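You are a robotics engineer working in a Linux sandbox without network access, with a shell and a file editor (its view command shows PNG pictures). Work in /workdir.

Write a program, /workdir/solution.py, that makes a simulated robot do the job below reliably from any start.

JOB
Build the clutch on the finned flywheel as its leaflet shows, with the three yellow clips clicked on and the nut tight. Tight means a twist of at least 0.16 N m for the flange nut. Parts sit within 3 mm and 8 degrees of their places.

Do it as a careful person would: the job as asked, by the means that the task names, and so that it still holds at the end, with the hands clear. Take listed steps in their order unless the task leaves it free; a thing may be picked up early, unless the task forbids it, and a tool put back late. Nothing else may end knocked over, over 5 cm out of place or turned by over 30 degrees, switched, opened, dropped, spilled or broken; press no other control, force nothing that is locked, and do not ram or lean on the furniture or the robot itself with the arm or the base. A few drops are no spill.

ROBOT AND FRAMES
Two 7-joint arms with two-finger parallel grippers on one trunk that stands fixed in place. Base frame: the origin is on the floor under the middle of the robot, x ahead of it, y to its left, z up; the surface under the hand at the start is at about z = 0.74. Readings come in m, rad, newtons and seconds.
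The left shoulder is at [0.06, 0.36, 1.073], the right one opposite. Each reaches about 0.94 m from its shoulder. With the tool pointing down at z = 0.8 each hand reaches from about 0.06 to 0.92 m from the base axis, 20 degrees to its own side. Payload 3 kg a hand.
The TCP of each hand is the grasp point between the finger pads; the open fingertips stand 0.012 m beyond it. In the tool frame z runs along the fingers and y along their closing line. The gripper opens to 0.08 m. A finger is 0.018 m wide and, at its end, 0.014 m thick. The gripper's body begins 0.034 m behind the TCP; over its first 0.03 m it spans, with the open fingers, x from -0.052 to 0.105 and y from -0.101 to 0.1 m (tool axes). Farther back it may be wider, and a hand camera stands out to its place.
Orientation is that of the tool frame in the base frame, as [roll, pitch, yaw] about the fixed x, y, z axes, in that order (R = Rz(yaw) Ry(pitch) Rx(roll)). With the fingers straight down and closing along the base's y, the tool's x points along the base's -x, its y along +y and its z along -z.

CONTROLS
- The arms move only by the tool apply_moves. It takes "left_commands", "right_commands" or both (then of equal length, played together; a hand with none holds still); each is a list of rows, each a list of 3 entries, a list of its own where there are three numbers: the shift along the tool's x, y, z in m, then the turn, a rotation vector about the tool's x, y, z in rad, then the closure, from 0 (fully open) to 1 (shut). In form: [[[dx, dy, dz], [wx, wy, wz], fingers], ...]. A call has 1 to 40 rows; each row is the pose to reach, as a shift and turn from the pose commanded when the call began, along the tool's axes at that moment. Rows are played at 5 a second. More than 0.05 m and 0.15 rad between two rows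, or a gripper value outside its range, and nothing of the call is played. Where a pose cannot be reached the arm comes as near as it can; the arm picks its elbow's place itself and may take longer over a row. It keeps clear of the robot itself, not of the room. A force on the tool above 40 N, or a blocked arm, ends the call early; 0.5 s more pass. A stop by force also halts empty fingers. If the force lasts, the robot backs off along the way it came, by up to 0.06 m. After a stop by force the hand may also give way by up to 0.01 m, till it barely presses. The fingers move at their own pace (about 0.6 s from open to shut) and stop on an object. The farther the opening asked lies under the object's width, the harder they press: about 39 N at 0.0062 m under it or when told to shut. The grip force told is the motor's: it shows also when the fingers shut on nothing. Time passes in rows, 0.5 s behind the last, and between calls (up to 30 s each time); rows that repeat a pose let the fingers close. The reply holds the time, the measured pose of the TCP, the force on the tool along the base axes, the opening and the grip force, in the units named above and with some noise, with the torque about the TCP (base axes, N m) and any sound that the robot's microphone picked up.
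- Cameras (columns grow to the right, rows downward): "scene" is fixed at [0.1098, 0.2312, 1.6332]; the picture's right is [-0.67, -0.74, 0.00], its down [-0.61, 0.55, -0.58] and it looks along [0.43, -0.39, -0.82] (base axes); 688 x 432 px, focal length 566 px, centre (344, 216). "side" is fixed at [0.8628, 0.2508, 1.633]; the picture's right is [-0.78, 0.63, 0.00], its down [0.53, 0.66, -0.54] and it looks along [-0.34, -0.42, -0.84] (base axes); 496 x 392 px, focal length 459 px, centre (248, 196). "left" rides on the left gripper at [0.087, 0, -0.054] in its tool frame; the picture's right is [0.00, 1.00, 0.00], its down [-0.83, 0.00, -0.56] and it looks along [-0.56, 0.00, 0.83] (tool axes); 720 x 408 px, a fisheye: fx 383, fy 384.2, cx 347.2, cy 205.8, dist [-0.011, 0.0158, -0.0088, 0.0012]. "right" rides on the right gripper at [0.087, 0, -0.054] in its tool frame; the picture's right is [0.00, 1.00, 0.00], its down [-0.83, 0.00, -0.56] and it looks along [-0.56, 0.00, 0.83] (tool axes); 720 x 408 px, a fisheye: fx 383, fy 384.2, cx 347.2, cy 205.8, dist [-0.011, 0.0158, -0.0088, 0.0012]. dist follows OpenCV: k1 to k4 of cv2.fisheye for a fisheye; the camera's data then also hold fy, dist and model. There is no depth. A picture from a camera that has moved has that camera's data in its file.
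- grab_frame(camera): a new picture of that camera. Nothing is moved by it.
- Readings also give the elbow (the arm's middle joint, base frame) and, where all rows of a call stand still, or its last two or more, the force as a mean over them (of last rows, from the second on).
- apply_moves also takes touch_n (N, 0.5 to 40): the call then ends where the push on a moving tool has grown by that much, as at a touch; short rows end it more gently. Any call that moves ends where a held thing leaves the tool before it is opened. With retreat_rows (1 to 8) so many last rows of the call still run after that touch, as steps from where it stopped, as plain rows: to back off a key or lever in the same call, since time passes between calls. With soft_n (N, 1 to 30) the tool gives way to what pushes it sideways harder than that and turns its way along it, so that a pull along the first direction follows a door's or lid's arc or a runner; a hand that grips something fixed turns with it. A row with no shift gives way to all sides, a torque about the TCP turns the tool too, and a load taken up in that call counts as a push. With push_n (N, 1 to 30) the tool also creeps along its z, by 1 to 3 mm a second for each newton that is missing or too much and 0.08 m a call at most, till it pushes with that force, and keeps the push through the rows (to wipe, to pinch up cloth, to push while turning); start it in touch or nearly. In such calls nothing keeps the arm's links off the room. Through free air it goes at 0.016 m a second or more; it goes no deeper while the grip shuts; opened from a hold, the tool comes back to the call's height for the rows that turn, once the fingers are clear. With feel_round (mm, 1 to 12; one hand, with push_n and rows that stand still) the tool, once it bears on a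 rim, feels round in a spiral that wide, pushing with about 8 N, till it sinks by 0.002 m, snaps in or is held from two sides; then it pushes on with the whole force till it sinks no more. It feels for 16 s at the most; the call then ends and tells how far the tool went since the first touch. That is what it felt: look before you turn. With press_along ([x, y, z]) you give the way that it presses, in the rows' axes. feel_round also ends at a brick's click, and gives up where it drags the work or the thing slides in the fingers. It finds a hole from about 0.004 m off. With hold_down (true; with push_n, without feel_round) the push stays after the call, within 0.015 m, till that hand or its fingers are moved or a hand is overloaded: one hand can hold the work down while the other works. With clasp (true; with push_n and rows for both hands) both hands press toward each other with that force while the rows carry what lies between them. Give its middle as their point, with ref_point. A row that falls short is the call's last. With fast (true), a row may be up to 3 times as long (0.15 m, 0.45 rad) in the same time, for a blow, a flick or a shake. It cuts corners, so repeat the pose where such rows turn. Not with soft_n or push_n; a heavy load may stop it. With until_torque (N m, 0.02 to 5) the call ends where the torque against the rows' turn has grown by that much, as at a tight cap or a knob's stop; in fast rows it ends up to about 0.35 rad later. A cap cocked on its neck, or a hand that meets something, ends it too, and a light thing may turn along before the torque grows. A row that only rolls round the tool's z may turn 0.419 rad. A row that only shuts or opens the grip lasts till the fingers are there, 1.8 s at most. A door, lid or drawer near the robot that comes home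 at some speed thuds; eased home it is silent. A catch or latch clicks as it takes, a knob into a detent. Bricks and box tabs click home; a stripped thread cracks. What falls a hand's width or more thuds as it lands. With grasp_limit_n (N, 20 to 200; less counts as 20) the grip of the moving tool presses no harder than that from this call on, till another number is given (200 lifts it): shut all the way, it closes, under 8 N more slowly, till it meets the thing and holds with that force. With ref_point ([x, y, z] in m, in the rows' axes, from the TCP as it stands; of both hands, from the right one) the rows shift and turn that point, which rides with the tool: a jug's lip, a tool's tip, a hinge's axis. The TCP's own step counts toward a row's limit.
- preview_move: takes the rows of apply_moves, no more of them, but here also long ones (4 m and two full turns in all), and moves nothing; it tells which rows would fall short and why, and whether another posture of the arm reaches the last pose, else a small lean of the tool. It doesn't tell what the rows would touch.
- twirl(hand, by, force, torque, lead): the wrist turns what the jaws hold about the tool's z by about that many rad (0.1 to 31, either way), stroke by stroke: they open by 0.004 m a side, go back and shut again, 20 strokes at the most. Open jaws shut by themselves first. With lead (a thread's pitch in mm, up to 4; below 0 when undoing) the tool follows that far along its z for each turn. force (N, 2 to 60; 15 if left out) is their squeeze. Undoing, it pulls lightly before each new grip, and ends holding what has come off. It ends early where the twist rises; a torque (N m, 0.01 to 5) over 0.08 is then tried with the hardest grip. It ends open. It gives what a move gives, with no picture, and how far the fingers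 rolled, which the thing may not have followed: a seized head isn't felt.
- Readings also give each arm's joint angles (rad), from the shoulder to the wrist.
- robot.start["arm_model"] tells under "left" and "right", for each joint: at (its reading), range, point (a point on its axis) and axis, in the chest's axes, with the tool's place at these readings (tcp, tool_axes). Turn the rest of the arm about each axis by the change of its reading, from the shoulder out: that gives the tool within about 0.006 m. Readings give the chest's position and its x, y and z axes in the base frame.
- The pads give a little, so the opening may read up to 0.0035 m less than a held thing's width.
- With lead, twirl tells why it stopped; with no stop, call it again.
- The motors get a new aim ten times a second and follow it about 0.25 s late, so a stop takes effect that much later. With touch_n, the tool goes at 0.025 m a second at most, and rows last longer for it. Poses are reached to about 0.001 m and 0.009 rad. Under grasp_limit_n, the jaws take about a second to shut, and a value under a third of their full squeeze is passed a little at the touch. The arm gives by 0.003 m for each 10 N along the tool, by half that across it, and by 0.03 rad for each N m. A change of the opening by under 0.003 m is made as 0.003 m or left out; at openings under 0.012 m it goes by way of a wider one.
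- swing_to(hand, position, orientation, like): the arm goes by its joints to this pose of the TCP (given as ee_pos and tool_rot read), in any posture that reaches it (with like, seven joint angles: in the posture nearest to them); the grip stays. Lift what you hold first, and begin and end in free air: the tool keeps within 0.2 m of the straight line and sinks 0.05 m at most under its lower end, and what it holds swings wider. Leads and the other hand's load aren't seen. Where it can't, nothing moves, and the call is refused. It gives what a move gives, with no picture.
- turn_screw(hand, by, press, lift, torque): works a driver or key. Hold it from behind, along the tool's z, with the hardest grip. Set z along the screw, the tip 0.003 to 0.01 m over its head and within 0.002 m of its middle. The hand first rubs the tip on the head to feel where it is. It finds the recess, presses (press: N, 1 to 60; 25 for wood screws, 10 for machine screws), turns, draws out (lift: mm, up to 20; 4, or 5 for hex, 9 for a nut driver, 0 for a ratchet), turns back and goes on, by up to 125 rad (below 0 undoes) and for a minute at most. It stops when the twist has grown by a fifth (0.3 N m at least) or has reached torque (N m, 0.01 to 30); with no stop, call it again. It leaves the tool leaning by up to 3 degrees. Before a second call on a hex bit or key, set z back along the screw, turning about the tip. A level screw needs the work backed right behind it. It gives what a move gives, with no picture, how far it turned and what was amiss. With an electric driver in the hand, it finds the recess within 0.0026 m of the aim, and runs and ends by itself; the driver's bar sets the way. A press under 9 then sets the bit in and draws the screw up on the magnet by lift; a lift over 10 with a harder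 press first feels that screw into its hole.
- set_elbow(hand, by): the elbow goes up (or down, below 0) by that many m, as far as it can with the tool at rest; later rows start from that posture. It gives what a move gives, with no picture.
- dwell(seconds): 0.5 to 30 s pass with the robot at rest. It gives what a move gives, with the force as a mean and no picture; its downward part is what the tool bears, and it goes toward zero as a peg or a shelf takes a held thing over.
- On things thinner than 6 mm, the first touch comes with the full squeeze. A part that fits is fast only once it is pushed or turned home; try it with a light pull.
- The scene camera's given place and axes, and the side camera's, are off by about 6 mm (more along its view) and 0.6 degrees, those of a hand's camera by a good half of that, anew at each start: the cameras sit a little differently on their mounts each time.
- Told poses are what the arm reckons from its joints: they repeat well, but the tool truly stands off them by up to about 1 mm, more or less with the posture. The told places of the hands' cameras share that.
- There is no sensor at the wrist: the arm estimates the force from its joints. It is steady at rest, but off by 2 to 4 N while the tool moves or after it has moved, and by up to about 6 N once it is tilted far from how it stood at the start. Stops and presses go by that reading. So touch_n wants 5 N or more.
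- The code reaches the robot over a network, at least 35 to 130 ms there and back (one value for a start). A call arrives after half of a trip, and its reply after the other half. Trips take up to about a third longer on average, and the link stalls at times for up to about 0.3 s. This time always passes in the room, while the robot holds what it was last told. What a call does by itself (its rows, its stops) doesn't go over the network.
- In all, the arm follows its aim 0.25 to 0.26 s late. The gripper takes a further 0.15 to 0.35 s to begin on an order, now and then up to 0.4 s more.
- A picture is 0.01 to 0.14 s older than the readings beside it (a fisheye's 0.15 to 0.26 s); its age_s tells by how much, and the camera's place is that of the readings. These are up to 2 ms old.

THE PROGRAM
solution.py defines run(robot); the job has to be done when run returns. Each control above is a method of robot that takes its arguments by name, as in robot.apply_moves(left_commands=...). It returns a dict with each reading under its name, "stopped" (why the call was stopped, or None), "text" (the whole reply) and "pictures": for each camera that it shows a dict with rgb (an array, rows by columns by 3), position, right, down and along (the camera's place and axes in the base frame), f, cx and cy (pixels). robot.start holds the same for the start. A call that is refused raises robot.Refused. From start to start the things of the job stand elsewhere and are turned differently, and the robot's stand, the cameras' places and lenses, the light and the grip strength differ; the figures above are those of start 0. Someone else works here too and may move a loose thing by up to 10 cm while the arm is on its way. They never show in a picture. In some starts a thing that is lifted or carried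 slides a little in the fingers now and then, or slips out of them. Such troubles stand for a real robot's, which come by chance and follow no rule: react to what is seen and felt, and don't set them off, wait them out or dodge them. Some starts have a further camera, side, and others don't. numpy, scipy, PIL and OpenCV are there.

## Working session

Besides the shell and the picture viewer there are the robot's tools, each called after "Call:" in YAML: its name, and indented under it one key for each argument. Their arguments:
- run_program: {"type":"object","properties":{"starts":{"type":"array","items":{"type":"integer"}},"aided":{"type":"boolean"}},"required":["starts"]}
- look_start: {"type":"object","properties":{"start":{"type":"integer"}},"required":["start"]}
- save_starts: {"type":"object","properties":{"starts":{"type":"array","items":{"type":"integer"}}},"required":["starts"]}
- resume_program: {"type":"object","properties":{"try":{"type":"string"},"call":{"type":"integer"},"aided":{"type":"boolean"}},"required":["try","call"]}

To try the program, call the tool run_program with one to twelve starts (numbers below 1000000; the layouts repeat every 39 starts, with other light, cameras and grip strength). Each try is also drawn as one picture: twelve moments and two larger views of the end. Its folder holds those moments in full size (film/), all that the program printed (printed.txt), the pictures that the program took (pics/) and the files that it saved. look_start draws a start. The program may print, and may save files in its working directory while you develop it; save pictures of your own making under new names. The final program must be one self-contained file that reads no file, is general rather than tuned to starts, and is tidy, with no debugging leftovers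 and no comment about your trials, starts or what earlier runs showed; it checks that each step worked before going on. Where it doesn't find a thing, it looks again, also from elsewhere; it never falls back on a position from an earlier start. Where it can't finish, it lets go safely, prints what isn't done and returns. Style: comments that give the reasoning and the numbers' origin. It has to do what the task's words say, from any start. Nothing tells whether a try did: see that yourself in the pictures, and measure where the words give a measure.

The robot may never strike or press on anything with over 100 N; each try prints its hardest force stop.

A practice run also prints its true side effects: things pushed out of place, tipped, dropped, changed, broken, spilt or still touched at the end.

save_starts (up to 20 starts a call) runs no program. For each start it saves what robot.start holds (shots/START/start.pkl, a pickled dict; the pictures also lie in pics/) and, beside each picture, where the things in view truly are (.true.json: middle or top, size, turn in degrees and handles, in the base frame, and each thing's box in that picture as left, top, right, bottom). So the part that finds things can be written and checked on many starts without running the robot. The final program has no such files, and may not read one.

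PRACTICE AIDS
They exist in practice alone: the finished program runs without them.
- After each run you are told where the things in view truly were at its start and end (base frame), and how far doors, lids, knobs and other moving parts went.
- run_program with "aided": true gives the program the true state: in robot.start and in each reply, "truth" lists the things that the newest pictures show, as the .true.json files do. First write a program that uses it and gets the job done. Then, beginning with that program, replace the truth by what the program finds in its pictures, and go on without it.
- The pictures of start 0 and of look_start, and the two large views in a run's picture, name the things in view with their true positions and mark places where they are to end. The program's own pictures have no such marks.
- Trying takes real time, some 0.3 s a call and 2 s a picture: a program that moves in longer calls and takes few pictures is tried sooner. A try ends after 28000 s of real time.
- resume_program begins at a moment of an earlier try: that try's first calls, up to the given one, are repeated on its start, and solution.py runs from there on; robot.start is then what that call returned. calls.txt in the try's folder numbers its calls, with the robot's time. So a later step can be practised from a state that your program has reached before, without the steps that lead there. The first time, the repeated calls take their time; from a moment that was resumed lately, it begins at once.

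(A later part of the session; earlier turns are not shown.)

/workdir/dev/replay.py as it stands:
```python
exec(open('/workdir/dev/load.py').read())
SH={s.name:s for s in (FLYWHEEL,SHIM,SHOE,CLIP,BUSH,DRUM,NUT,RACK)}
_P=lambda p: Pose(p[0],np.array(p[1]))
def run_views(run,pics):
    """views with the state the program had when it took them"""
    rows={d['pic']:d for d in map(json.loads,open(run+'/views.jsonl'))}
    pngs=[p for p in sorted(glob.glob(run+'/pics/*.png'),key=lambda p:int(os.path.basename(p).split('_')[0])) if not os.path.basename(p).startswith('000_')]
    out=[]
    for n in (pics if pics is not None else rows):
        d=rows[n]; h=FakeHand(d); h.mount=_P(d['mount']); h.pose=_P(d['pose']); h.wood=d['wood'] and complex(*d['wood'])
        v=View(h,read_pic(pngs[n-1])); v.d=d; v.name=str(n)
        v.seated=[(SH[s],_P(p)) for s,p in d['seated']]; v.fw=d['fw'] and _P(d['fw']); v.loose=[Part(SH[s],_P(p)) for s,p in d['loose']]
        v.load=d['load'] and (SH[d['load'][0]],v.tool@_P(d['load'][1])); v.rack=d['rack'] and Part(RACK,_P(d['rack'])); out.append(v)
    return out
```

```bash
cd /workdir && sed -n 560,590p src/70_job.py; cat dev/trace.py | head -120; cat tmp/v.py tmp/z.py
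```

```text
        def path(grip, toward):
            # The arm gives by 2 mm under the flywheel's weight, which is to rest on the rim.
            rim, hinge = flywheel.middle + DISC.radius * heading(toward), heading(toward + np.pi / 2)
            return [Pose(rim - 2 * MM * UP, spin(angle * hinge)) @ Pose(-rim) @ tool_pose(*grip.stance(flywheel))
                    for angle in np.linspace(0, SLOPE, 13)]

        def rate(cost, grip, toward):
            # What slides off lands 25 mm beyond the rim. It gets by best where no pivot pin stands.
            poses, landing = path(grip, toward), flywheel.middle + (DISC.radius + 0.025) * heading(toward)
            if (np.linalg.norm(bench.bare - landing, axis=1).min() > 0.02
                    or min(hand.room(obstacles, pose, grip.hold.width) for pose in poses[::3]) < 5 * MM
                    or np.linalg.norm(hand.wrist(poses[-1]) - hand.shoulder) > REACH
                    or not hand.can_follow(hand.posture(*grip.stance(flywheel)), poses)):
                return np.inf
            return (cost + abs(wrap(toward - flywheel.yaw - 1.7, TURN / 3))
                    + 100 * max(0.04 - np.linalg.norm((obstacles - landing)[:, :2], axis=1).min(), 0)
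                    + sum(2 + 2 * np.cos(toward - earlier) for earlier in self.tipped))

        plans = [(cost, grip, grip.stance(flywheel)[1] + side)
                 for cost, grip in grips(bench, flywheel, [hand]) for side in (np.pi / 2, -np.pi / 2)]
        rated = [(rate(*plan), *plan[1:]) for plan in plans]
        cost, grip, toward = min(rated, key=lambda plan: plan[0], default=[np.inf] * 3)
        if cost == np.inf:
            return self.fetch(flywheel, self.staging(), self.suits_flywheel)
        self.take(flywheel, grip)
        self.tipped.append(toward)
        poses = path(grip, toward)
        self.go(hand, poses[0].pos + 2 * MM * UP, pace=0.005)
        hand.pass_through(poses + poses[-1:] * 4 + poses[::-1])
        self.check(hand, poses[0].pos)
        self.release(hand, grip.opening)


# ---- development tracing ----
import re, json, functools, time, traceback, builtins
np.set_printoptions(suppress=True, linewidth=250)
_LOG = open('log.txt', 'w', buffering=1); _VIEWS = open('views.jsonl', 'w', buffering=1)
_S = dict(depth=0, n=0, pic=0, t=0, truth=[], known={}, job=None)
def log(*a): builtins.print('%4d %5.0f' % (_S['n'], _S['t']), ' ' * _S['depth'], *a, file=_LOG)
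def print(*a): builtins.print(*a); log('PRINT', *a)
def mm(v): return np.round(np.array(v) * 1000, 1)
def ps(p): return '%s y%.1f t%.2f' % (mm(p.pos - [0, 0, 0.74]), np.degrees(p.yaw), p.tilt)
_KNOWN = ('hardest press', 't:', 'left_', 'right_', 'chest', 'left joints', 'right joints', 'stops so far', 'truth')
class _Robot:
    def __init__(s, r): s.r = r; s.start = r.start; s.Refused = r.Refused
    def __getattr__(s, k):
        def call(**kw):
            rep = getattr(s.r, k)(**kw); _S['n'] += 1; _S['t'] = rep.get('t', _S['t'])
            if k == 'grab_frame':
                _S['pic'] += 1; _S['truth'] = rep.get('truth', [])
                for t in _S['truth']:
                    old = _S['known'].setdefault(t['name'], [])
                    if not any(np.linalg.norm(np.array(o) - t['centre']) < 0.004 for o in old):
                        old.append(t['centre'])
                        if _S['pic'] > 12 and t['centre'][2] < 0.775 + 0.03 * ('flywheel' in t['name']): log('   truth new', t['name'], t['centre'], t['yaw'], t['tilt'])
            elif k != 'dwell':
                side = 'left' if 'left_commands' in kw or kw.get('hand') == 'left' else 'right'
                opts = {a: b for a, b in kw.items() if 'commands' not in a} if k != 'swing_to' else 'swing'
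                extra = [l[:110] for l in rep['text'].split('\n') if not l.startswith(_KNOWN)]
                hp = [l for l in rep['text'].split('\n') if l.startswith('hardest press')]
                if hp and max(map(float, re.findall(r'[0-9]+\.?[0-9]*', hp[0])), default=0) > 30: extra += [hp[0][:110]]
                log('.', side[0], mm(np.array(rep[side + '_ee_pos']) - [0, 0, 0.74]), 'o%.1f g%.0f' % (1000 * rep[side + '_opening'], rep[side + '_grasp_force']), 'F', rep[side + '_contact_force'], 'Tz', rep[side + '_torque'][2], 'e%d' % (1000 * rep[side + '_elbow'][1]), opts or '', extra or '')
            return rep
        return call
def _wrap(cls, name, before=None, after=None):
    f = getattr(cls, name)
    @functools.wraps(f)
    def g(*a, **k):
        if before: log(name, before(*a, **k))
        _S['depth'] += 1
        try: r = f(*a, **k)
        finally: _S['depth'] -= 1
        if after: log(name + ' ->', after(r, *a, **k))
        return r
    setattr(cls, name, g)
_match = match
def match(views, shape, pose, behind=None):
    _S['m'] = m = _match(views, shape, pose, behind); return m
def _tr(shape, p):
    c = [t for t in _S['truth'] if shape.name in t['name']]
    if not c: return ''
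    mid = p(shape.middle + [0, 0, shape.height / 2]); t = min(c, key=lambda t: np.linalg.norm(t['centre'] - mid))
    return 'TRUTH-est %s tilt %s' % (mm(t['centre'] - mid).round(0), t['tilt'])
def _look(r, h):
    j = _S['job']; b = j.bench; P = lambda p: (p.pos.tolist(), p.axes.tolist())
    _VIEWS.write(json.dumps(dict(pic=_S['pic'], call=_S['n'], side=h.side, opening=h.opening, pose=P(h.pose), mount=P(h.mount), told=P(h.told_mount), wood=h.wood and (h.wood.real, h.wood.imag), level=b.level,
        fw=b.flywheel and P(b.flywheel.pose), seated=[(s.name, P(p)) for s, p in b.seated], pending=b.pending and (b.pending[0].name, P(b.pending[1])), loose=[(p.shape.name, P(p.pose)) for p in b.loose], rack=b.rack and P(b.rack.pose), load=h.load and (h.load.part.shape.name, P(h.load.held)), truth=_S['truth'])) + '\n')
    return 'pic %d yaw %.2f lean %.2f' % (_S['pic'], h.yaw, h.lean)
_g = lambda g, part: '%s %s %s yaw %.2f lean %.2f feel %d' % (part.shape.name, ps(part.pose), g.hand.side, g.stance(part)[1], g.lean, g.hold.feel)
_wrap(Hand, 'look', None, _look)
_wrap(Handler, 'survey', lambda j, **k: k, lambda r, j, **k: 'fw %s; ' % ps(j.bench.flywheel.pose) + '; '.join('%s %s' % (p.shape.name, mm(p.middle[:2]).round()) for p in j.bench.loose))
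_wrap(Bench, 'map_out', None, lambda r, b, v: np.savez('map.npz', fixtures=b.fixtures, bare=b.bare))
_wrap(Handler, 'look_at_shims', None, lambda r, j: ps(j.bench.rack.pose))
_wrap(Bench, 'find_rest', None, lambda r, b, v, s: '%s m%.2f %s' % (ps(r), match(v, SHIM, r), _tr(SHIM, r)))
_wrap(Handler, 'locate', None, lambda r, j, v, p, *a: '%s %s %s m%.2f %s' % (r, p.shape.name, ps(p.pose), _S['m'], _tr(p.shape, p.pose)))
_wrap(Handler, 'examine', lambda j, p, g: _g(g, p))
_wrap(Handler, 'take', lambda j, p, g: _g(g, p))
_wrap(Handler, 'put_down', lambda j, h, *a: h.load.part.shape.name)
_ml = Handler.measure_load
def _measure_load(j, h, v):
    import copy; w = copy.copy(v); w.clear = v.clear.copy(); l = h.load; sh = l.part.shape; old = l.held
    try: _ml(j, h, v)
    finally: log('load', sh.name, mm(l.held(sh.middle)), 'shift', mm(l.held(sh.middle) - old(sh.middle)), 'tilt %.2f m%.2f' % ((v.tool @ l.held).tilt, _match([w], sh, v.tool @ l.held)), _tr(sh, v.tool @ l.held))
Handler.measure_load = _measure_load
_wrap(Job, 'prepare', lambda j: '', lambda r, j: '%s fw %s m%.2f mount %s' % (j.worker.side, ps(j.bench.flywheel.pose), _S['m'], mm(j.worker.mount.pos - j.worker.told_mount.pos)))
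_wrap(Handler, 'study', lambda j, pl, sh, *a: '%s %s' % ([s.name for s in sh], mm(pl[:2])), lambda p, *a: p and '%s %s ax %s %s' % (p.shape.name, ps(p.pose), p.pose.axes[:, 2].round(2), _tr(p.shape, p.pose)))
_faw = find_any_way
def find_any_way(views, shape, spot):
    r = _faw(views, shape, spot); log('  any_way', shape.name, mm(spot[:2]), ps(r[0].pose), 'merit %.2f m%.2f' % (r[1], _match(views, shape, r[0].pose))); _S['m'] = r[1]; return r
_wrap(Handler, 'route', None, lambda r, *a: (len(r[0]), r[1]))
_wrap(Handler, 'carry', None, lambda r, *a: r)
_wrap(Handler, 'find_fallen', lambda j: 'spots %s' % ([mm(x[:2]).round().tolist() for x in j.bench.spots]))
_wrap(Job, 'tip_flywheel', lambda j: '')
_wrap(Job, 'clear_stud', lambda j: '')
_rf = refit
def refit(view, shape, pose, doubt, way):
    r = _rf(view, shape, pose, doubt, way); log('  refit', shape.name, mm((r(shape.middle) - pose(shape.middle)) @ view.tool.axes), 'm%.2f' % _match([view], shape, r)); return r
_wrap(Job, 'push_home', lambda j, s, f: s.name)
_wrap(Job, 'fetch', lambda j, p, *a: p.shape.name)
_wrap(Job, 'mount', lambda j, s: '======== ' + s.name)
_wrap(Job, 'measure_flywheel', None, lambda r, j, *a: '%s m%.2f' % (ps(j.bench.flywheel.pose), _S['m']))
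_wrap(Job, 'line_up', lambda j, s: '', lambda r, j, s: 'goal %s off %s' % (mm(r - [0, 0, 0.74]), mm(j.worker.pos - r)))
_wrap(Job, 'lower', None, lambda r, *a, **k: mm(r))
_wrap(Job, 'find_on_seat', None, lambda r, j, sh, seat, *a: '%s %s m%.2f %s' % (sh.name, r and '%s y%.1f t%.2f' % (mm(r.pos - seat.pos), np.degrees(r.yaw - seat.yaw), r.tilt), _S['m'], r and _tr(sh, j.bench.flywheel.pose @ r)))
_wrap(Handler, 'locate_by_drum', None, lambda r, j, v: r and ps(j.bench.flywheel.pose))
_wrap(Job, 'pull_tight', lambda j, i: i, lambda r, *a: r)
_wrap(Job, 'make_sure', lambda j, s, seat: s.name)
_init = Job.__init__
def _jinit(j, robot): _init(j, robot); _S['job'] = j
Job.__init__ = _jinit
_run = run
def run(robot):
    try: _run(_Robot(robot))
    except Exception: log(traceback.format_exc()); builtins.print(traceback.format_exc()[-600:])
exec(open('/workdir/dev/replay.py').read())
run=sys.argv[1]; pics=[int(x) for x in sys.argv[2:]]
vs=run_views('runs/'+run,pics)
dev_sheet('tmp/v.png',[dev_draw(v,[],sc=1,tag=v.name) for v in vs],2)
# z.py half scale cols run:pic ... : crops round the flywheel with the assembly's edges
exec(open('/workdir/dev/replay.py').read())
half,sc,cols=map(int,sys.argv[1:4]); ims=[]
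for a in sys.argv[4:]:
    r,p=a.split(':'); v=run_views('runs/'+r,[int(p)])[0]
    ims.append(dev_draw(v,[],v.fw((0,0,0.045)),half,sc,a[4:]))
dev_sheet('tmp/v.png',ims,cols)
```

```bash
cd /workdir && cat runs/061_start173/printed.txt; grep -n "" runs/061_start173/log.txt | sed -n 1,75p | cut -c1-220
```

```text
Setback 1: the shim is not on its seat.
Setback 2: no hand can get at the shim.
Setback 3: no hand can get at the shim.
Setback 4: no hand can get at the shim.
Setback 5: no hand can get at the shim.
Setback 6: a shim was not to be seen on the table.
Setback 7: a shim was not to be seen on the table.
Given up, as a shim was not to be seen on the table. Not done: 1 x shim, 3 x shoe, 3 x clip, 1 x bush, 1 x drum, 1 x nut.
1:   0     0  prepare 
2:   0     0   survey {}
3:   0     0    route -> (1, True)
4:   1     2    . r [ 380.1 -360.5  310. ] o80.0 g0 F [-0.2, -0.3, -0.8] Tz -0.12 e-357 swing 
5:   2     3    . l [566.6 160.6 334. ] o80.0 g0 F [-0.3, 0.2, -0.5] Tz 0.08 e330  
6:   2     3    route -> (1, True)
7:   3     5    . l [369.7 170.2 249.6] o80.0 g0 F [-0.2, 0.1, 0.5] Tz 0.18 e391 swing 
8:   5     6    look -> pic 1 yaw 0.00 lean 0.00
9:   5     6    route -> (1, True)
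10:   6     8    . l [510.  170.3 249.5] o80.0 g0 F [-0.6, 0.4, 0.0] Tz 0.1 e338 swing 
11:   8     9    look -> pic 2 yaw 0.00 lean -0.00
12:   8     9    route -> (1, True)
13:   9    10    . l [640.1 169.9 249.7] o80.0 g0 F [1.5, -0.4, -1.1] Tz 0.09 e309 swing 
14:  11    11    look -> pic 3 yaw 0.00 lean -0.00
15:  11    11    route -> (1, True)
16:  12    13    . l [770.5 170.3 249.7] o80.0 g0 F [-1.0, -0.6, -0.6] Tz 0.09 e292 swing 
17:  14    14    look -> pic 4 yaw 0.00 lean -0.00
18:  14    14    route -> (1, True)
19:  15    18    . l [379.9 360.  310.1] o80.0 g0 F [0.4, 0.0, -1.1] Tz 0.12 e361 swing 
20:  16    19    . r [ 379.9 -359.9  309.9] o80.0 g0 F [-0.7, 0.0, 0.3] Tz 0.07 e-357  
21:  16    19    route -> (1, True)
22:  17    20    . r [ 370.3 -349.3  249.6] o80.0 g0 F [-0.1, -0.5, 1.6] Tz 0.03 e-363 swing 
23:  19    22    look -> pic 5 yaw -0.00 lean -0.00
24:  19    22    route -> (1, True)
25:  20    23    . r [ 510.1 -349.8  249.1] o80.0 g0 F [-3.4, -1.1, 0.8] Tz 0.09 e-359 swing 
26:  22    24    look -> pic 6 yaw -0.00 lean -0.00
27:  22    24    route -> (1, True)
28:  23    26    . r [ 640.4 -350.1  249.8] o80.0 g0 F [-1.0, 0.9, -0.6] Tz 0.01 e-357 swing 
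29:  25    28    look -> pic 7 yaw -0.00 lean -0.00
30:  25    28    route -> (1, True)
31:  26    30    . r [ 769.9 -350.   249.9] o80.0 g0 F [-1.8, 0.1, 0.0] Tz -0.08 e-356 swing 
32:  28    31    look -> pic 8 yaw -0.00 lean -0.00
33:  28    31    route -> (1, True)
34:  29    32    . r [769.5 -88.7 249.9] o80.0 g0 F [0.5, -1.2, 0.3] Tz 0.07 e-260 swing 
35:  31    33    look -> pic 9 yaw -0.00 lean -0.00
36:  31    33    route -> (1, True)
37:  32    35    . r [639.8 -90.3 250.3] o80.0 g0 F [0.8, 1.3, 0.7] Tz -0.01 e-283 swing 
38:  34    36    look -> pic 10 yaw -0.00 lean -0.00
39:  34    36    route -> (1, True)
40:  35    38    . r [509.7 -89.7 250. ] o80.0 g0 F [-0.5, -1.5, 0.4] Tz -0.04 e-313 swing 
41:  37    39    look -> pic 11 yaw -0.00 lean 0.00
42:  37    39    route -> (1, True)
43:  38    41    . r [369.6 -89.9 250.6] o80.0 g0 F [0.4, -1.0, -0.3] Tz 0.0 e-367 swing 
44:  40    42    look -> pic 12 yaw -0.00 lean 0.00
45:  40    42    map_out -> None
46:  40    42   survey -> fw [ 579.5 -145.4    0. ] y96.0 t0.00; drum [ 761. -396.]; bush [751.  96.]; shoe [ 732. -189.]; shoe [514.  17.]; shoe [588. -34.]; nut [ 641. -332.]; clip [ 598. -305.]; clip [690.  -9.]; clip
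47:  40    42    route -> (1, True)
48:  41    57    . r [625.7  70.3 130. ] o80.0 g0 F [-1.0, 0.1, 0.4] Tz 0.02 e-198 swing 
49:  43    58    look -> pic 13 yaw 0.60 lean -0.00
50:  43    58    route -> (1, True)
51:  44    59    . r [664.9  12.4 130.4] o80.0 g0 F [-0.6, 0.1, -0.9] Tz 0.16 e-219 swing 
52:  46    60    look -> pic 14 yaw 0.60 lean -0.00
53:  46    60    find_rest -> [644.4  -6.1  15. ] y0.0 t0.00 m0.92 
54:  46    60    find_rest -> [644.3  39.7  15. ] y0.0 t0.00 m0.98 
55:  46    60    find_rest -> [644.3  85.5  15. ] y0.0 t0.00 m0.98 
56:  46    60   look_at_shims -> [644.   38.8  -0. ] y90.0 t0.00
57:  46    60   find_fallen spots [[633.0, 86.0], [281.0, -82.0], [645.0, 282.0], [736.0, 328.0], [644.0, 354.0], [709.0, 406.0], [637.0, 412.0], [718.0, 408.0]]
58:  47    66   . r [664.8  12.4 130.4] o80.0 g0 F [-0.1, 0.3, -0.5] Tz -0.02 e-219  
59:  47    66   route -> (1, True)
60:  48    67   . r [ 592.5 -139.3  139.9] o80.0 g0 F [-0.6, 2.0, 0.9] Tz -0.17 e-285 swing 
61:  50    68   look -> pic 15 yaw 0.48 lean 0.00
62:  50    68   locate_by_drum -> None
63:  50    68   locate -> True flywheel [ 579.9 -146.4   -0.1] y94.8 t0.00 m0.73 
64:  50    68   route -> (1, True)
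65:  51    72   . r [ 588.9 -158.3  100.5] o80.0 g0 F [-1.0, -0.9, 0.4] Tz 0.17 e-285 swing 
66:  53    73   look -> pic 16 yaw -0.92 lean 0.00
67:  53    73   route -> (1, True)
68:  54    77   . r [ 575.5 -132.   100.3] o80.0 g0 F [-0.2, -0.2, -0.3] Tz -0.01 e-278 swing 
69:  56    78   look -> pic 17 yaw 1.88 lean -0.00
70:  56    78   route -> (1, True)
71:  57    81   . r [ 564.9 -148.5  100.5] o80.0 g0 F [-0.9, 0.9, 0.1] Tz -0.03 e-288 swing 
72:  59    82   look -> pic 18 yaw 3.28 lean 0.00
73:  59    82  prepare -> right fw [ 579.5 -146.5   -1.1] y94.9 t0.00 m0.81 mount [-1.4  0.9 -2.4]
74:  59    82  mount ======== shim
75:  59    82   examine shim [644.4  -6.1  15. ] y0.0 t0.00 right yaw 0.00 lean 0.00 feel 0
```

```bash
cd /workdir && grep -v "route ->" runs/061_start173/log.txt | sed -n 58,135p | cut -c1-200; python3 tmp/z.py 130 3 3 061_start173:24 061_start173:25 061_start173:26
```

```text
  62    89    locate -> True shim [643.5  -6.6  15. ] y0.0 t0.00 m1.00 
  62    89   take shim [643.5  -6.6  15. ] y0.0 t0.00 right yaw 0.00 lean 0.00 feel 0
  63    91    . r [644.7  -6.   99.4] o23.9 g0 F [-1.4, -1.8, 0.3] Tz 0.01 e-220  
  64    93    . r [643.2  -6.7  55.1] o23.9 g0 F [-0.2, 0.5, 1.2] Tz 0.02 e-213  
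  66    94    look -> pic 20 yaw 0.00 lean 0.00
  67    95    . r [643.7  -7.   47.5] o23.9 g0 F [-1.0, -0.2, 0.9] Tz 0.01 e-213  
  68    96    . r [643.1  -6.   46.4] o23.9 g0 F [-0.7, -0.1, 0.6] Tz 0.04 e-211  
  69    96    . r [643.7  -7.1  46.4] o23.9 g0 F [0.0, 0.2, 0.0] Tz -0.01 e-213  
  70    98    . r [643.1  -6.5  25.5] o23.9 g0 F [-1.1, 0.6, 1.6] Tz 0.17 e-207 {'touch_n': 8} 
  71   100    . r [643.1  -6.5  25.7] o15.8 g40 F [-1.1, 0.6, 1.7] Tz 0.16 e-207  
  73   101    look -> pic 21 yaw 0.00 lean 0.00
  73   101      refit shim [-0.3 -0.2  0. ] m0.90
  74   102    . r [642.8  -6.7  40.7] o15.8 g40 F [-0.7, -1.3, -1.2] Tz -0.14 e-212  
  75   106    . r [ 522.  -185.8   55.7] o15.8 g40 F [-0.9, -0.8, -1.0] Tz -0.13 e-304  
  75   106   carry -> True
  77   107   look -> pic 22 yaw 0.61 lean 0.00
  77   107     refit shim [0.  0.1 0. ] m0.95
  77   107   load shim [-0.2 -0.1 10.7] shift [0.  0.1 0. ] tilt 0.02 m0.95 
  77   107   measure_flywheel -> [ 579.7 -146.5   -1.1] y95.1 t0.00 m0.97
  78   108   . r [ 558.1 -160.5   55.9] o15.8 g39 F [-0.6, -1.4, -0.7] Tz 0.05 e-296  
  78   108   line_up 
  80   109    look -> pic 23 yaw 0.61 lean 0.00
  80   109      refit shim [-0. -0. -0.] m0.85
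  80   109    load shim [-0.3 -0.2 10.7] shift [-0.  -0.1 -0. ] tilt 0.01 m0.85 
  80   109    measure_flywheel -> [ 580.  -146.4   -1. ] y95.4 t0.00 m0.98
  81   110    . r [ 559.7 -161.    54.2] o15.8 g40 F [-0.7, -1.4, -0.5] Tz -0.08 e-295  
  82   111    . r [ 558.8 -161.2   53.5] o15.8 g40 F [0.2, -2.1, -0.8] Tz -0.14 e-295  
  84   112    look -> pic 24 yaw 0.61 lean 0.00
  84   112      refit shim [-0.  0. -0.] m1.00
  84   112    load shim [-0.3 -0.2 10.7] shift [-0.  0. -0.] tilt 0.01 m1.00 
  84   112    measure_flywheel -> [ 580.  -146.4   -1. ] y95.4 t0.00 m0.97
  84   112   line_up -> goal [ 559.  -161.1   29.7] off [-0.1 -0.  24. ]
  85   114    . r [ 559.  -161.2   47.8] o15.8 g40 F [-0.2, -0.9, 0.9] Tz -0.01 e-294 {'touch_n': 9} ['stopped in row 5 (right hand): the force on the tool changed by as much as was asked; the command
  85   114   lower -> 3.9
  86   116   . r [ 559.1 -161.2   47.8] o23.8 g0 F [-0.3, -0.9, 1.0] Tz 0.01 e-294  
  87   117   . r [ 558.4 -161.4   99. ] o23.8 g0 F [-1.5, -1.0, -0.6] Tz -0.1 e-304  
  87   117   make_sure shim
  88   118    . r [ 592.4 -137.   108.9] o23.8 g0 F [-1.9, -1.4, 0.7] Tz 0.03 e-280 swing 
  90   119     look -> pic 25 yaw 0.61 lean 0.00
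  90   119     measure_flywheel -> [ 579.8 -146.2   -1.1] y95.3 t0.00 m0.75
  90   119    find_on_seat -> shim None m0.52 None
  91   121    . r [ 583.2 -132.3  108.8] o23.8 g0 F [-0.7, -1.1, 0.2] Tz -0.09 e-281 swing 
  93   122     look -> pic 26 yaw 1.31 lean 0.00
  93   122     measure_flywheel -> [ 579.5 -146.7   -1. ] y94.8 t0.00 m0.90
  93   122    find_on_seat -> shim None m0.48 None
  93   122  PRINT Setback 1: the shim is not on its seat.
  93   122  prepare 
  93   122   survey {}
  94   125    . r [ 379.8 -359.9  309.5] o23.8 g0 F [0.0, 0.7, 0.4] Tz -0.05 e-360 swing 
  95   126    . l [380.  359.9 310. ] o80.0 g0 F [-0.3, 0.9, 0.8] Tz 0.12 e360  
  96   128    . l [369.4 170.  248.1] o80.0 g0 F [0.8, -1.5, -0.3] Tz 0.16 e391 swing 
  98   129    look -> pic 27 yaw 0.00 lean 0.00
  99   130    . l [510.2 170.5 248.6] o80.0 g0 F [-0.4, 0.3, 0.5] Tz 0.08 e336 swing 
 101   132    look -> pic 28 yaw 0.00 lean -0.00
 102   133    . l [640.5 170.1 248.8] o80.0 g0 F [-1.0, 0.1, -0.5] Tz 0.07 e308 swing 
 104   134    look -> pic 29 yaw 0.00 lean -0.00
 105   136    . l [770.4 169.6 248.8] o80.0 g0 F [-1.2, 0.2, -0.2] Tz 0.25 e291 swing 
 107   138    look -> pic 30 yaw 0.00 lean -0.00
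 108   141    . l [379.8 360.3 310.5] o80.0 g0 F [0.9, -0.9, -0.3] Tz 0.14 e364 swing 
 109   143    . r [ 380.1 -359.7  309.6] o80.0 g0 F [-1.0, 0.1, 0.8] Tz -0.06 e-360  
 110   144    . r [ 369.8 -349.6  249.1] o80.0 g0 F [0.6, -2.4, 1.1] Tz -0.15 e-359 swing 
 112   145    look -> pic 31 yaw 0.00 lean -0.00
 113   147    . r [ 510.3 -350.3  248.7] o80.0 g0 F [-2.6, -0.3, 0.6] Tz -0.02 e-358 swing 
 115   148    look -> pic 32 yaw 0.00 lean -0.00
 116   150    . r [ 640.  -350.1  248.3] o80.0 g0 F [-1.1, -1.1, 0.4] Tz 0.05 e-358 swing 
 118   151    look -> pic 33 yaw 0.00 lean -0.00
 119   153    . r [ 770.4 -350.   249.1] o80.0 g0 F [-1.5, -0.7, 0.7] Tz -0.24 e-358 swing 
 121   154    look -> pic 34 yaw 0.00 lean -0.00
 122   156    . r [770.2 -89.2 249.3] o80.0 g0 F [-1.0, -1.3, 0.5] Tz 0.02 e-260 swing 
 124   157    look -> pic 35 yaw 0.00 lean -0.00
 125   159    . r [639.8 -90.5 249.1] o80.0 g0 F [1.5, -0.1, -0.5] Tz 0.0 e-284 swing 
 127   160    look -> pic 36 yaw 0.00 lean -0.00
 128   162    . r [509.7 -89.6 248.9] o80.0 g0 F [1.0, -1.1, 0.5] Tz -0.02 e-313 swing 
 130   163    look -> pic 37 yaw 0.00 lean -0.00
 131   164    . r [369.4 -89.8 248.5] o80.0 g0 F [0.1, -0.1, -0.1] Tz 0.02 e-366 swing 
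 133   165    look -> pic 38 yaw 0.00 lean 0.00
 133   165    map_out -> None
 133   165   survey -> fw [ 580.2 -145.4   -1.1] y100.0 t0.00; drum [ 760. -396.]; bush [750.  97.]; shoe [ 731. -188.]; shoe [514.  18.]; shoe [588. -35.]; nut [ 641. -333.]; clip [689. -10.]; clip [
```

View /workdir/tmp/v.png

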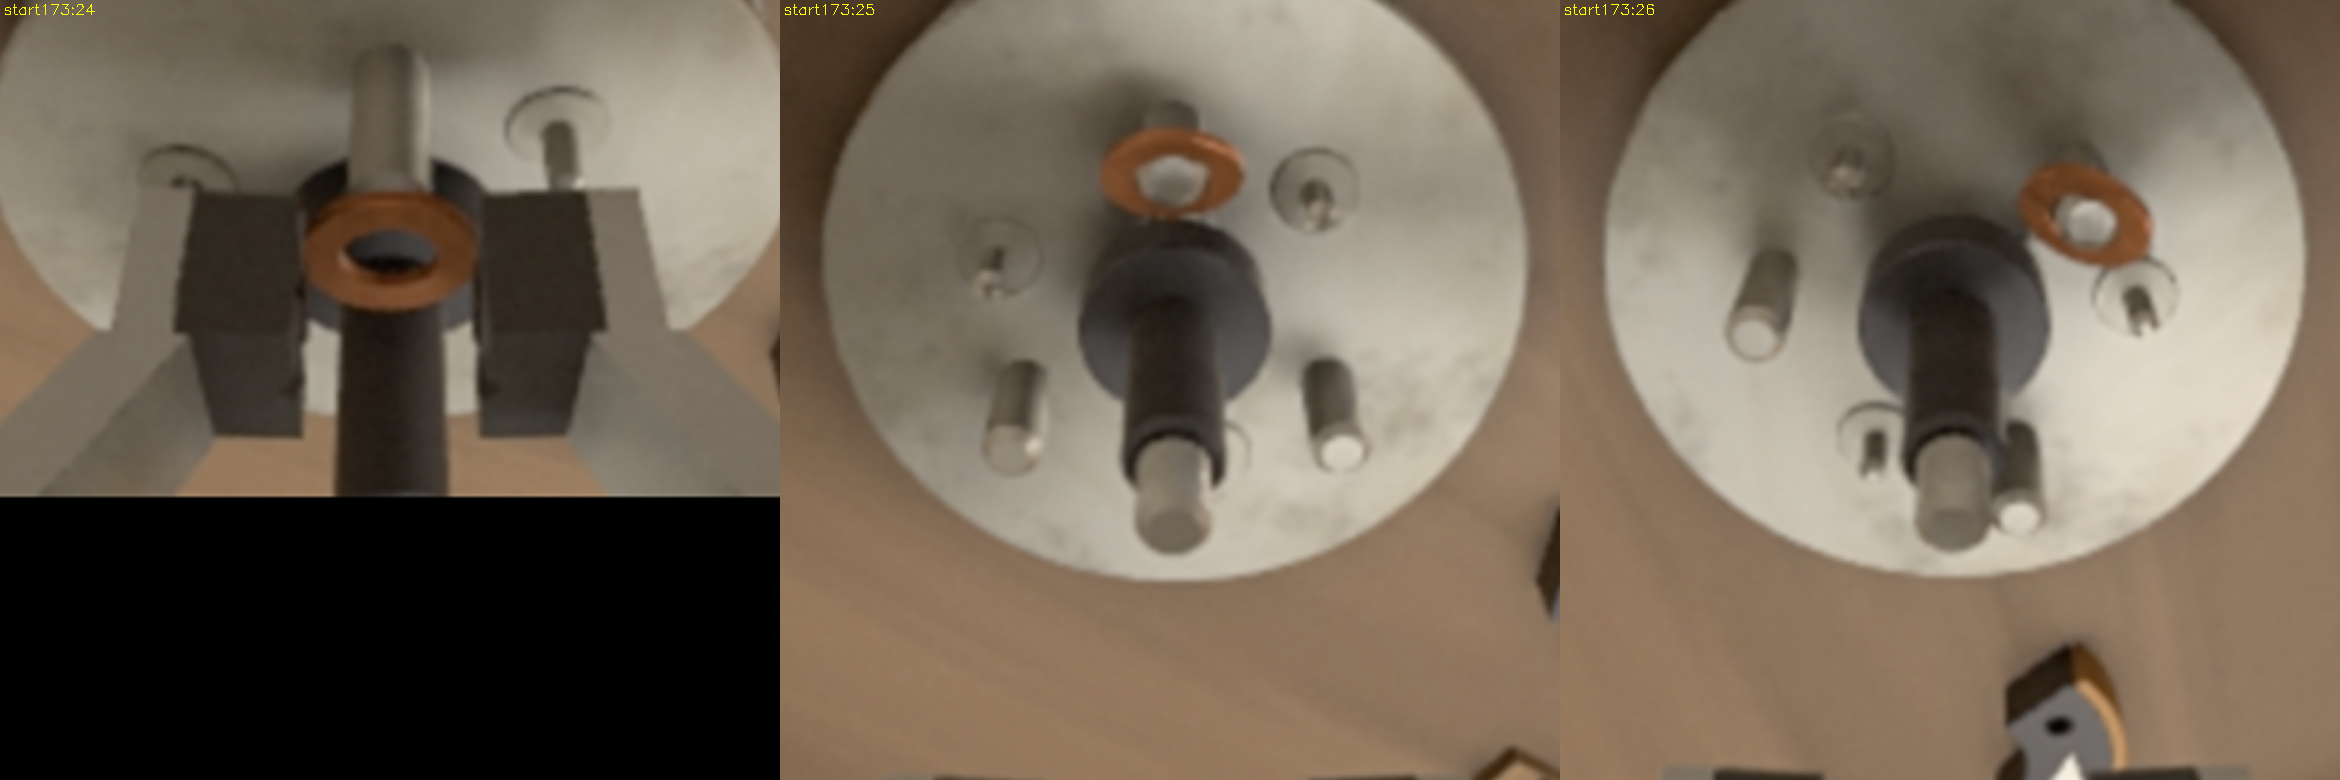

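```bash
cd /workdir && grep -h "find_on_seat -> shim" runs/0[56]*/log.txt | sed 's/.*shim //' | tr -d '[]' | awk '$1!="None"{print int($3), $5, $6} $1=="None"{print "None",$2}' | sort -n | uniq -c | awk '{printf "%s | ", $0} END{print ""}' | tr -s ' ' | cut -c1-3000; cat src/20_shapes.py | sed -n 1,222p
```

```text
 5 -1 t0.00 m0.92 | 3 -1 t0.00 m0.96 | 2 -1 t0.00 m1.00 | 1 0 t0.00 m0.77 | 4 0 t0.00 m0.81 | 1 0 t0.00 m0.84 | 6 0 t0.00 m0.85 | 18 0 t0.00 m0.88 | 28 0 t0.00 m0.92 | 33 0 t0.00 m0.96 | 32 0 t0.00 m1.00 | 1 None m0.27 | 1 None m0.29 | 1 None m0.31 | 1 None m0.35 | 1 None m0.41 | 1 None m0.43 | 2 None m0.47 | 1 None m0.48 | 2 None m0.50 | 1 None m0.52 | 1 None m0.60 | 1 None m0.62 | 2 1 t0.00 m0.85 | 1 1 t0.00 m0.88 | 1 1 t0.00 m0.89 | 1 1 t0.00 m0.92 | 2 1 t0.00 m0.96 | 2 1 t0.00 m1.00 | 1 2 t0.00 m0.89 | 2 2 t0.00 m0.93 | 1 15 t0.00 m0.77 | 

# ---------------------------------------------------------------------------
# The parts. Sizes are in mm, measured in calibrated pictures of the kit; a
# part's origin is in the middle of its underside.
# ---------------------------------------------------------------------------

RING = 25.35            # radius on which the flywheel's pins stand
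GUIDE = 1.257           # from a pivot pin anticlockwise to its shoe's guide pin
DISC_TOP = 20.0         # this and the following: heights above the flywheel's underside
PIVOT_TOP = 39.6
COLLAR_TOP = 30.0
SHAFT_TOP = 60.0
STUD_TOP = 72.5
DRUM_SEAT = 22.0
THIRDS = np.arange(3) * TURN / 3

# Colours on a scale where white is 0 and the table 1 (see View.colour), each with the leeway for shade and glare.
WOOD_CHROMA = 0.25 + 0.28j
WOOD = (1.05, 0.33)
SHADED_WOOD = (1.48 + 0.15j, 0.27)
GREY = (0.2, 0.45)
COPPER = (2.05 - 0.15j, 0.73)
BRONZE = (1.8 + 0.8j, 0.7)
YELLOW = (2.4 + 1.4j, 1.2)


def arc(radius, z, start=0.0, end=TURN, at=(0, 0), count=None):
    """Points on a level circle, each with the direction in which the edge runs."""
    count = count or int(np.clip(radius * abs(end - start) / 1.5, 8, 60))
    a = start + (np.arange(count) + 0.5) * (end - start) / count
    c, s, o = np.cos(a), np.sin(a), np.zeros(count)
    return np.c_[(at[0] + radius * c) * MM, (at[1] + radius * s) * MM, o + z * MM, -s, c, o]


def line(a, b, count=5):
    """The same for a straight edge. Its ends are left out, as other edges meet it there."""
    a, b = np.array(a, float), np.array(b, float)
    along = (b - a) / np.linalg.norm(b - a)
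    points = a + np.linspace(0.15, 0.85, count)[:, None] * (b - a)
    return np.c_[points * MM, np.tile(along, (count, 1))]


def polygon(corners, z, count=5):
    return np.vstack([line((*a[:2], z), (*b[:2], z), count)
                      for a, b in zip(corners, np.roll(corners, 1, axis=0))])


def facing(eye, at=(0, 0)):
    """The bearing of the eye (in m) from a point (in mm)."""
    return bearing(eye[:2] / MM - np.asarray(at)[:2])


def near(eye, radius, z, at=(0, 0), half=1.3):
    """The stretch of a circle that is turned toward the eye."""
    a = facing(eye, at)
    return arc(radius, z, a - half, a + half, at)


def far(eye, radius, z, at=(0, 0), half=1.6):
    """The stretch that is turned away. Rims are chamfered, so it is often another circle that shows there."""
    a = facing(eye, at) + np.pi
    return arc(radius, z, a - half, a + half, at)


def flanks(eye, radius, low, high, at=(0, 0), count=5):
    """The two outlines of an upright cylinder."""
    half = np.arccos(min(1.0, radius / max(apart(eye / MM, at), 1e-6)))
    feet = [np.asarray(at)[:2] + radius * heading(facing(eye, at) + s * half)[:2] for s in (1, -1)]
    return np.vstack([line((*foot, low), (*foot, high), count) for foot in feet])


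def moved(edges, pose):
    return np.c_[pose(edges[:, :3]), edges[:, 3:] @ pose.axes.T]


class Shape:
    """What a part looks like.

    face     edges of its level top face, which look the same from everywhere
    sides    function of the eye: edges that shift with the point of view
    solids   upright cylinders (x, y, radius, low, high) that make up its bulk
    skin     points on its top where its colour shows
    colour   that colour and its leeway
    period   turn after which it looks the same; 0 for a round part
    under    further edges, which show when it lies on its side or on its head
    """

    def __init__(self, name, face, sides, solids, skin, colour, period=0.0, under=()):
        self.name, self.face, self.sides, self.period = name, np.vstack(face), sides, period
        self.skin, self.colour, self.under = skin[:, :3], colour, list(under)
        self.solids = np.array(solids, float) * MM
        self.height = self.solids[:, 4].max()
        self.middle = np.append(self.solids[:, :2].mean(axis=0), 0.0)
        self.radius = max(apart(s, self.middle) + s[2] for s in self.solids)

    def edges(self, eye, every=False):
        """The edges for an eye at this place in the part's frame; with every, those underneath too."""
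        return np.vstack(self.sides(eye) + self.under * bool(every))


def hidden(points, eye, solids):
    """Which of the points lie behind one of the cylinders."""
    ray = eye - points
    x, y, radius, low, high = solids.T[:, :, None]
    rise = np.where(abs(ray[:, 2]) < 1e-6, 1e-6, ray[:, 2])
    # The stretch of each ray that lies between a cylinder's ends, and how near it comes to the axis there.
    ends = np.sort([(low - points[:, 2]) / rise, (high - 0.3 * MM - points[:, 2]) / rise], axis=0)
    first, last = np.maximum(ends[0], 0), np.minimum(ends[1], 1)
    dx, dy = x - points[:, 0], y - points[:, 1]
    s = (dx * ray[:, 0] + dy * ray[:, 1]) / (ray[:, 0] ** 2 + ray[:, 1] ** 2 + 1e-12)
    s = np.clip(s, first, last)
    miss = np.hypot(dx - s * ray[:, 0], dy - s * ray[:, 1])
    # The 0.3 mm keep a cylinder from hiding its own outline.
    return ((first < last) & (miss < radius - 0.3 * MM)).any(axis=0)


PIVOTS = [RING * heading(a)[:2] for a in THIRDS]
GUIDES = [RING * heading(a + GUIDE)[:2] for a in THIRDS]


def disc_sides(eye):
    return [far(eye, 50.5, 19.6, half=2.0), near(eye, 50.9, 18.9, half=1.0), near(eye, 51, 4.0, half=0.8)]


def flywheel_sides(eye):
    edges = disc_sides(eye) + [near(eye, 12.8, DISC_TOP), far(eye, 12.85, 29.55),
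                               flanks(eye, 5.85, 36, 59, count=9), flanks(eye, 3.95, 63, 71)]
    for pivot, guide in zip(PIVOTS, GUIDES):
        edges += [flanks(eye, 3.9, 21, 38, pivot, 8), far(eye, 2.6, PIVOT_TOP, pivot, 1.0)[::2],
                  flanks(eye, 1.85, 23, 30, guide, 3)]
    return edges


# What shows of the flywheel whatever is on it: its rim, beside a bulk as large as the drum.
DISC = Shape("flywheel", [arc(50, 19.8)], disc_sides,
             [(0, 0, 50.8, 0, 19.0), (0, 0, 41, 20, 46)], arc(46, DISC_TOP), GREY)
FLYWHEEL = Shape(
    "flywheel", [DISC.face], flywheel_sides,
    [(0, 0, 50.8, 0, 19.0), (0, 0, 12.7, 20, 30), (0, 0, 5.9, 30, SHAFT_TOP), (0, 0, 4, 60, STUD_TOP)]
    + [(*p, 3.9, 20, 38.5) for p in PIVOTS] + [(*g, 1.9, 20, 31) for g in GUIDES],
    DISC.skin, GREY, TURN / 3)

SHIM_THICK = 1.5
SHIM = Shape(
    "shim", [arc(8.4, SHIM_THICK), arc(4.4, SHIM_THICK)],
    lambda eye: [far(eye, 8.4, SHIM_THICK, half=1.9), near(eye, 4.55, SHIM_THICK, half=1.7)],
    [(0, 0, 8.4, 0, SHIM_THICK)], arc(6.4, SHIM_THICK), COPPER)

# The shims lie on the ribs of a wooden rack, or have slid off them. Its x axis runs along it.
RIBS, RIB_TOP, RACK_TOP = (-46, 0, 46), 15.0, 6.0
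RACK_FACE = [polygon([(x - 5, -13), (x + 5, -13), (x + 5, 13), (x - 5, 13)], RIB_TOP) for x in RIBS]
RACK = Shape(
    "rack", RACK_FACE,
    lambda eye: RACK_FACE + [line((-60, s * 13, RACK_TOP), (60, s * 13, RACK_TOP), 24) for s in (1, -1)]
    + [line((s * 60, -13, RACK_TOP), (s * 60, 13, RACK_TOP), 8) for s in (1, -1)],
    [(x, y, 5, RACK_TOP, RIB_TOP) for x in RIBS for y in (-9, 0, 9)]
    + [(x, 0, 13, 0, RACK_TOP) for x in range(-48, 49, 12)],
    line((-60, 0, RACK_TOP), (60, 0, RACK_TOP), 24), (1.2, 0.5), np.pi)

# A shoe's origin is the centre of its curve, which comes to lie on the shaft.
SHOE_TOP = 11.8
SHOE_TURN = 0.558       # the direction square to its length
# Its two holes, the pivot's boss, the inner curve, the outer one with its lining, the blunt end, the white arrow.
SHOE_FACE = [
    arc(4.3, SHOE_TOP, at=PIVOTS[0]), arc(2.85, SHOE_TOP, at=GUIDES[0]),
    arc(8.55, SHOE_TOP, -3.0, 0.0, PIVOTS[0]), arc(16.4, SHOE_TOP, 0.05, 1.45),
    arc(34.0, SHOE_TOP - 0.2, 0.0, 1.45), arc(36.3, SHOE_TOP - 0.3, 0.3, 1.45),
    line((*17 * heading(1.53)[:2], SHOE_TOP), (*34 * heading(1.53)[:2], SHOE_TOP), 8),
    polygon([(25.1, 14.3), (19.0, 10.8), (15.5, 20.3)], SHOE_TOP, 4)]
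SHOE = Shape(
    "shoe", SHOE_FACE, lambda eye: SHOE_FACE,
    [(*PIVOTS[0], 8.4, 0, SHOE_TOP)]
    + [(*26.4 * heading(a)[:2], 9.7, 0, SHOE_TOP) for a in (0.35, 0.65, 0.95, 1.25)],
    arc(30.5, SHOE_TOP, 0.2, 1.4), GREY, TURN, [edges * (1, 1, 0, 1, 1, 1) for edges in SHOE_FACE[:-1]])

# A clip is a cap that is open at its lower end.
CLIP_TOP = 8.7
CLIP_FLIPPED = Pose(CLIP_TOP * MM * UP, spin((np.pi, 0, 0)))
CLIP = Shape(
    "clip", [arc(6.7, CLIP_TOP)],
    lambda eye: [far(eye, 6.55, 8.5, half=1.3), near(eye, 6.85, 0), flanks(eye, 6.85, 0, 8, count=4)],
    [(0, 0, 6.85, 0, CLIP_TOP)], arc(4, CLIP_TOP), YELLOW, under=[arc(6.85, 0), arc(6.55, 8.5), arc(4.1, 0)])

# The bush stands on its wider end.
BUSH_FLANGE, BUSH_TOP = 13.8, 32.0
BUSH = Shape(
    "bush", [arc(9.8, BUSH_TOP), arc(6.45, BUSH_TOP)],
    lambda eye: [far(eye, 9.5, BUSH_TOP), near(eye, 6.45, BUSH_TOP, half=1.5),
                 flanks(eye, 10.45, 15, 30, count=7), flanks(eye, 13.85, 0, 12), near(eye, 13.85, 0)],
    [(0, 0, 13.85, 0, BUSH_FLANGE), (0, 0, 10.45, BUSH_FLANGE, BUSH_TOP)], arc(8.2, BUSH_TOP), BRONZE,
    under=[arc(13.85, 0), arc(6.45, 0), arc(13.85, BUSH_FLANGE), arc(9.8, BUSH_TOP)])

# The drum stands on its open side; its web has six holes round the hub.
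DRUM_WEB, DRUM_TOP = 23.7, 39.1
DRUM_HOLES = [arc(5.4, DRUM_WEB, at=27.8 * heading(a), count=10) for a in np.arange(6) * TURN / 6]
DRUM = Shape(
    "drum", [arc(41.2, DRUM_WEB)] + DRUM_HOLES,
    lambda eye: [far(eye, 41.2, DRUM_WEB, half=1.8), near(eye, 41.3, 0.3, half=1.0), arc(16.8, DRUM_TOP),
                 near(eye, 11.2, DRUM_TOP, half=1.5)] + DRUM_HOLES,
    [(0, 0, 41.2, 0, DRUM_WEB), (0, 0, 16.8, DRUM_WEB, DRUM_TOP)], arc(37, DRUM_WEB), GREY, TURN / 6)

# The nut's x axis is square to a pair of its flats, 19 mm apart.
NUT_TOP = 14.0
NUT_FACE = [polygon([11.0 * heading((k + 0.5) * TURN / 6) for k in range(6)], NUT_TOP), arc(4.2, NUT_TOP)]
NUT = Shape(
    "nut", NUT_FACE,
    lambda eye: NUT_FACE + [arc(13.45, 2.6)],
    [(0, 0, 13.4, 0, 2.6), (0, 0, 10.4, 2.6, NUT_TOP)], arc(7, NUT_TOP), GREY, TURN / 6,
    [arc(13.45, 0), arc(4.2, 0)])


def assembly(seated, pending=None):
    """The flywheel with these (shape, seat) pairs on it, as one shape. A pending one only hides things."""
    def sides(eye):
        return flywheel_sides(eye) + [moved(shape.edges(seat.inverse()(eye)), seat) for shape, seat in seated]

    solids = [FLYWHEEL.solids] + [
        np.c_[seat(shape.solids[:, :3] * (1, 1, 0))[:, :2], shape.solids[:, 2], shape.solids[:, 3:] + seat.pos[2]]
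        for shape, seat in seated + [pending] * bool(pending)]
    whole = Shape("flywheel", [DISC.face], sides, np.vstack(solids) / MM, DISC.skin, GREY, TURN / 3)
    whole.middle, whole.radius = DISC.middle, DISC.radius
    return whole
```

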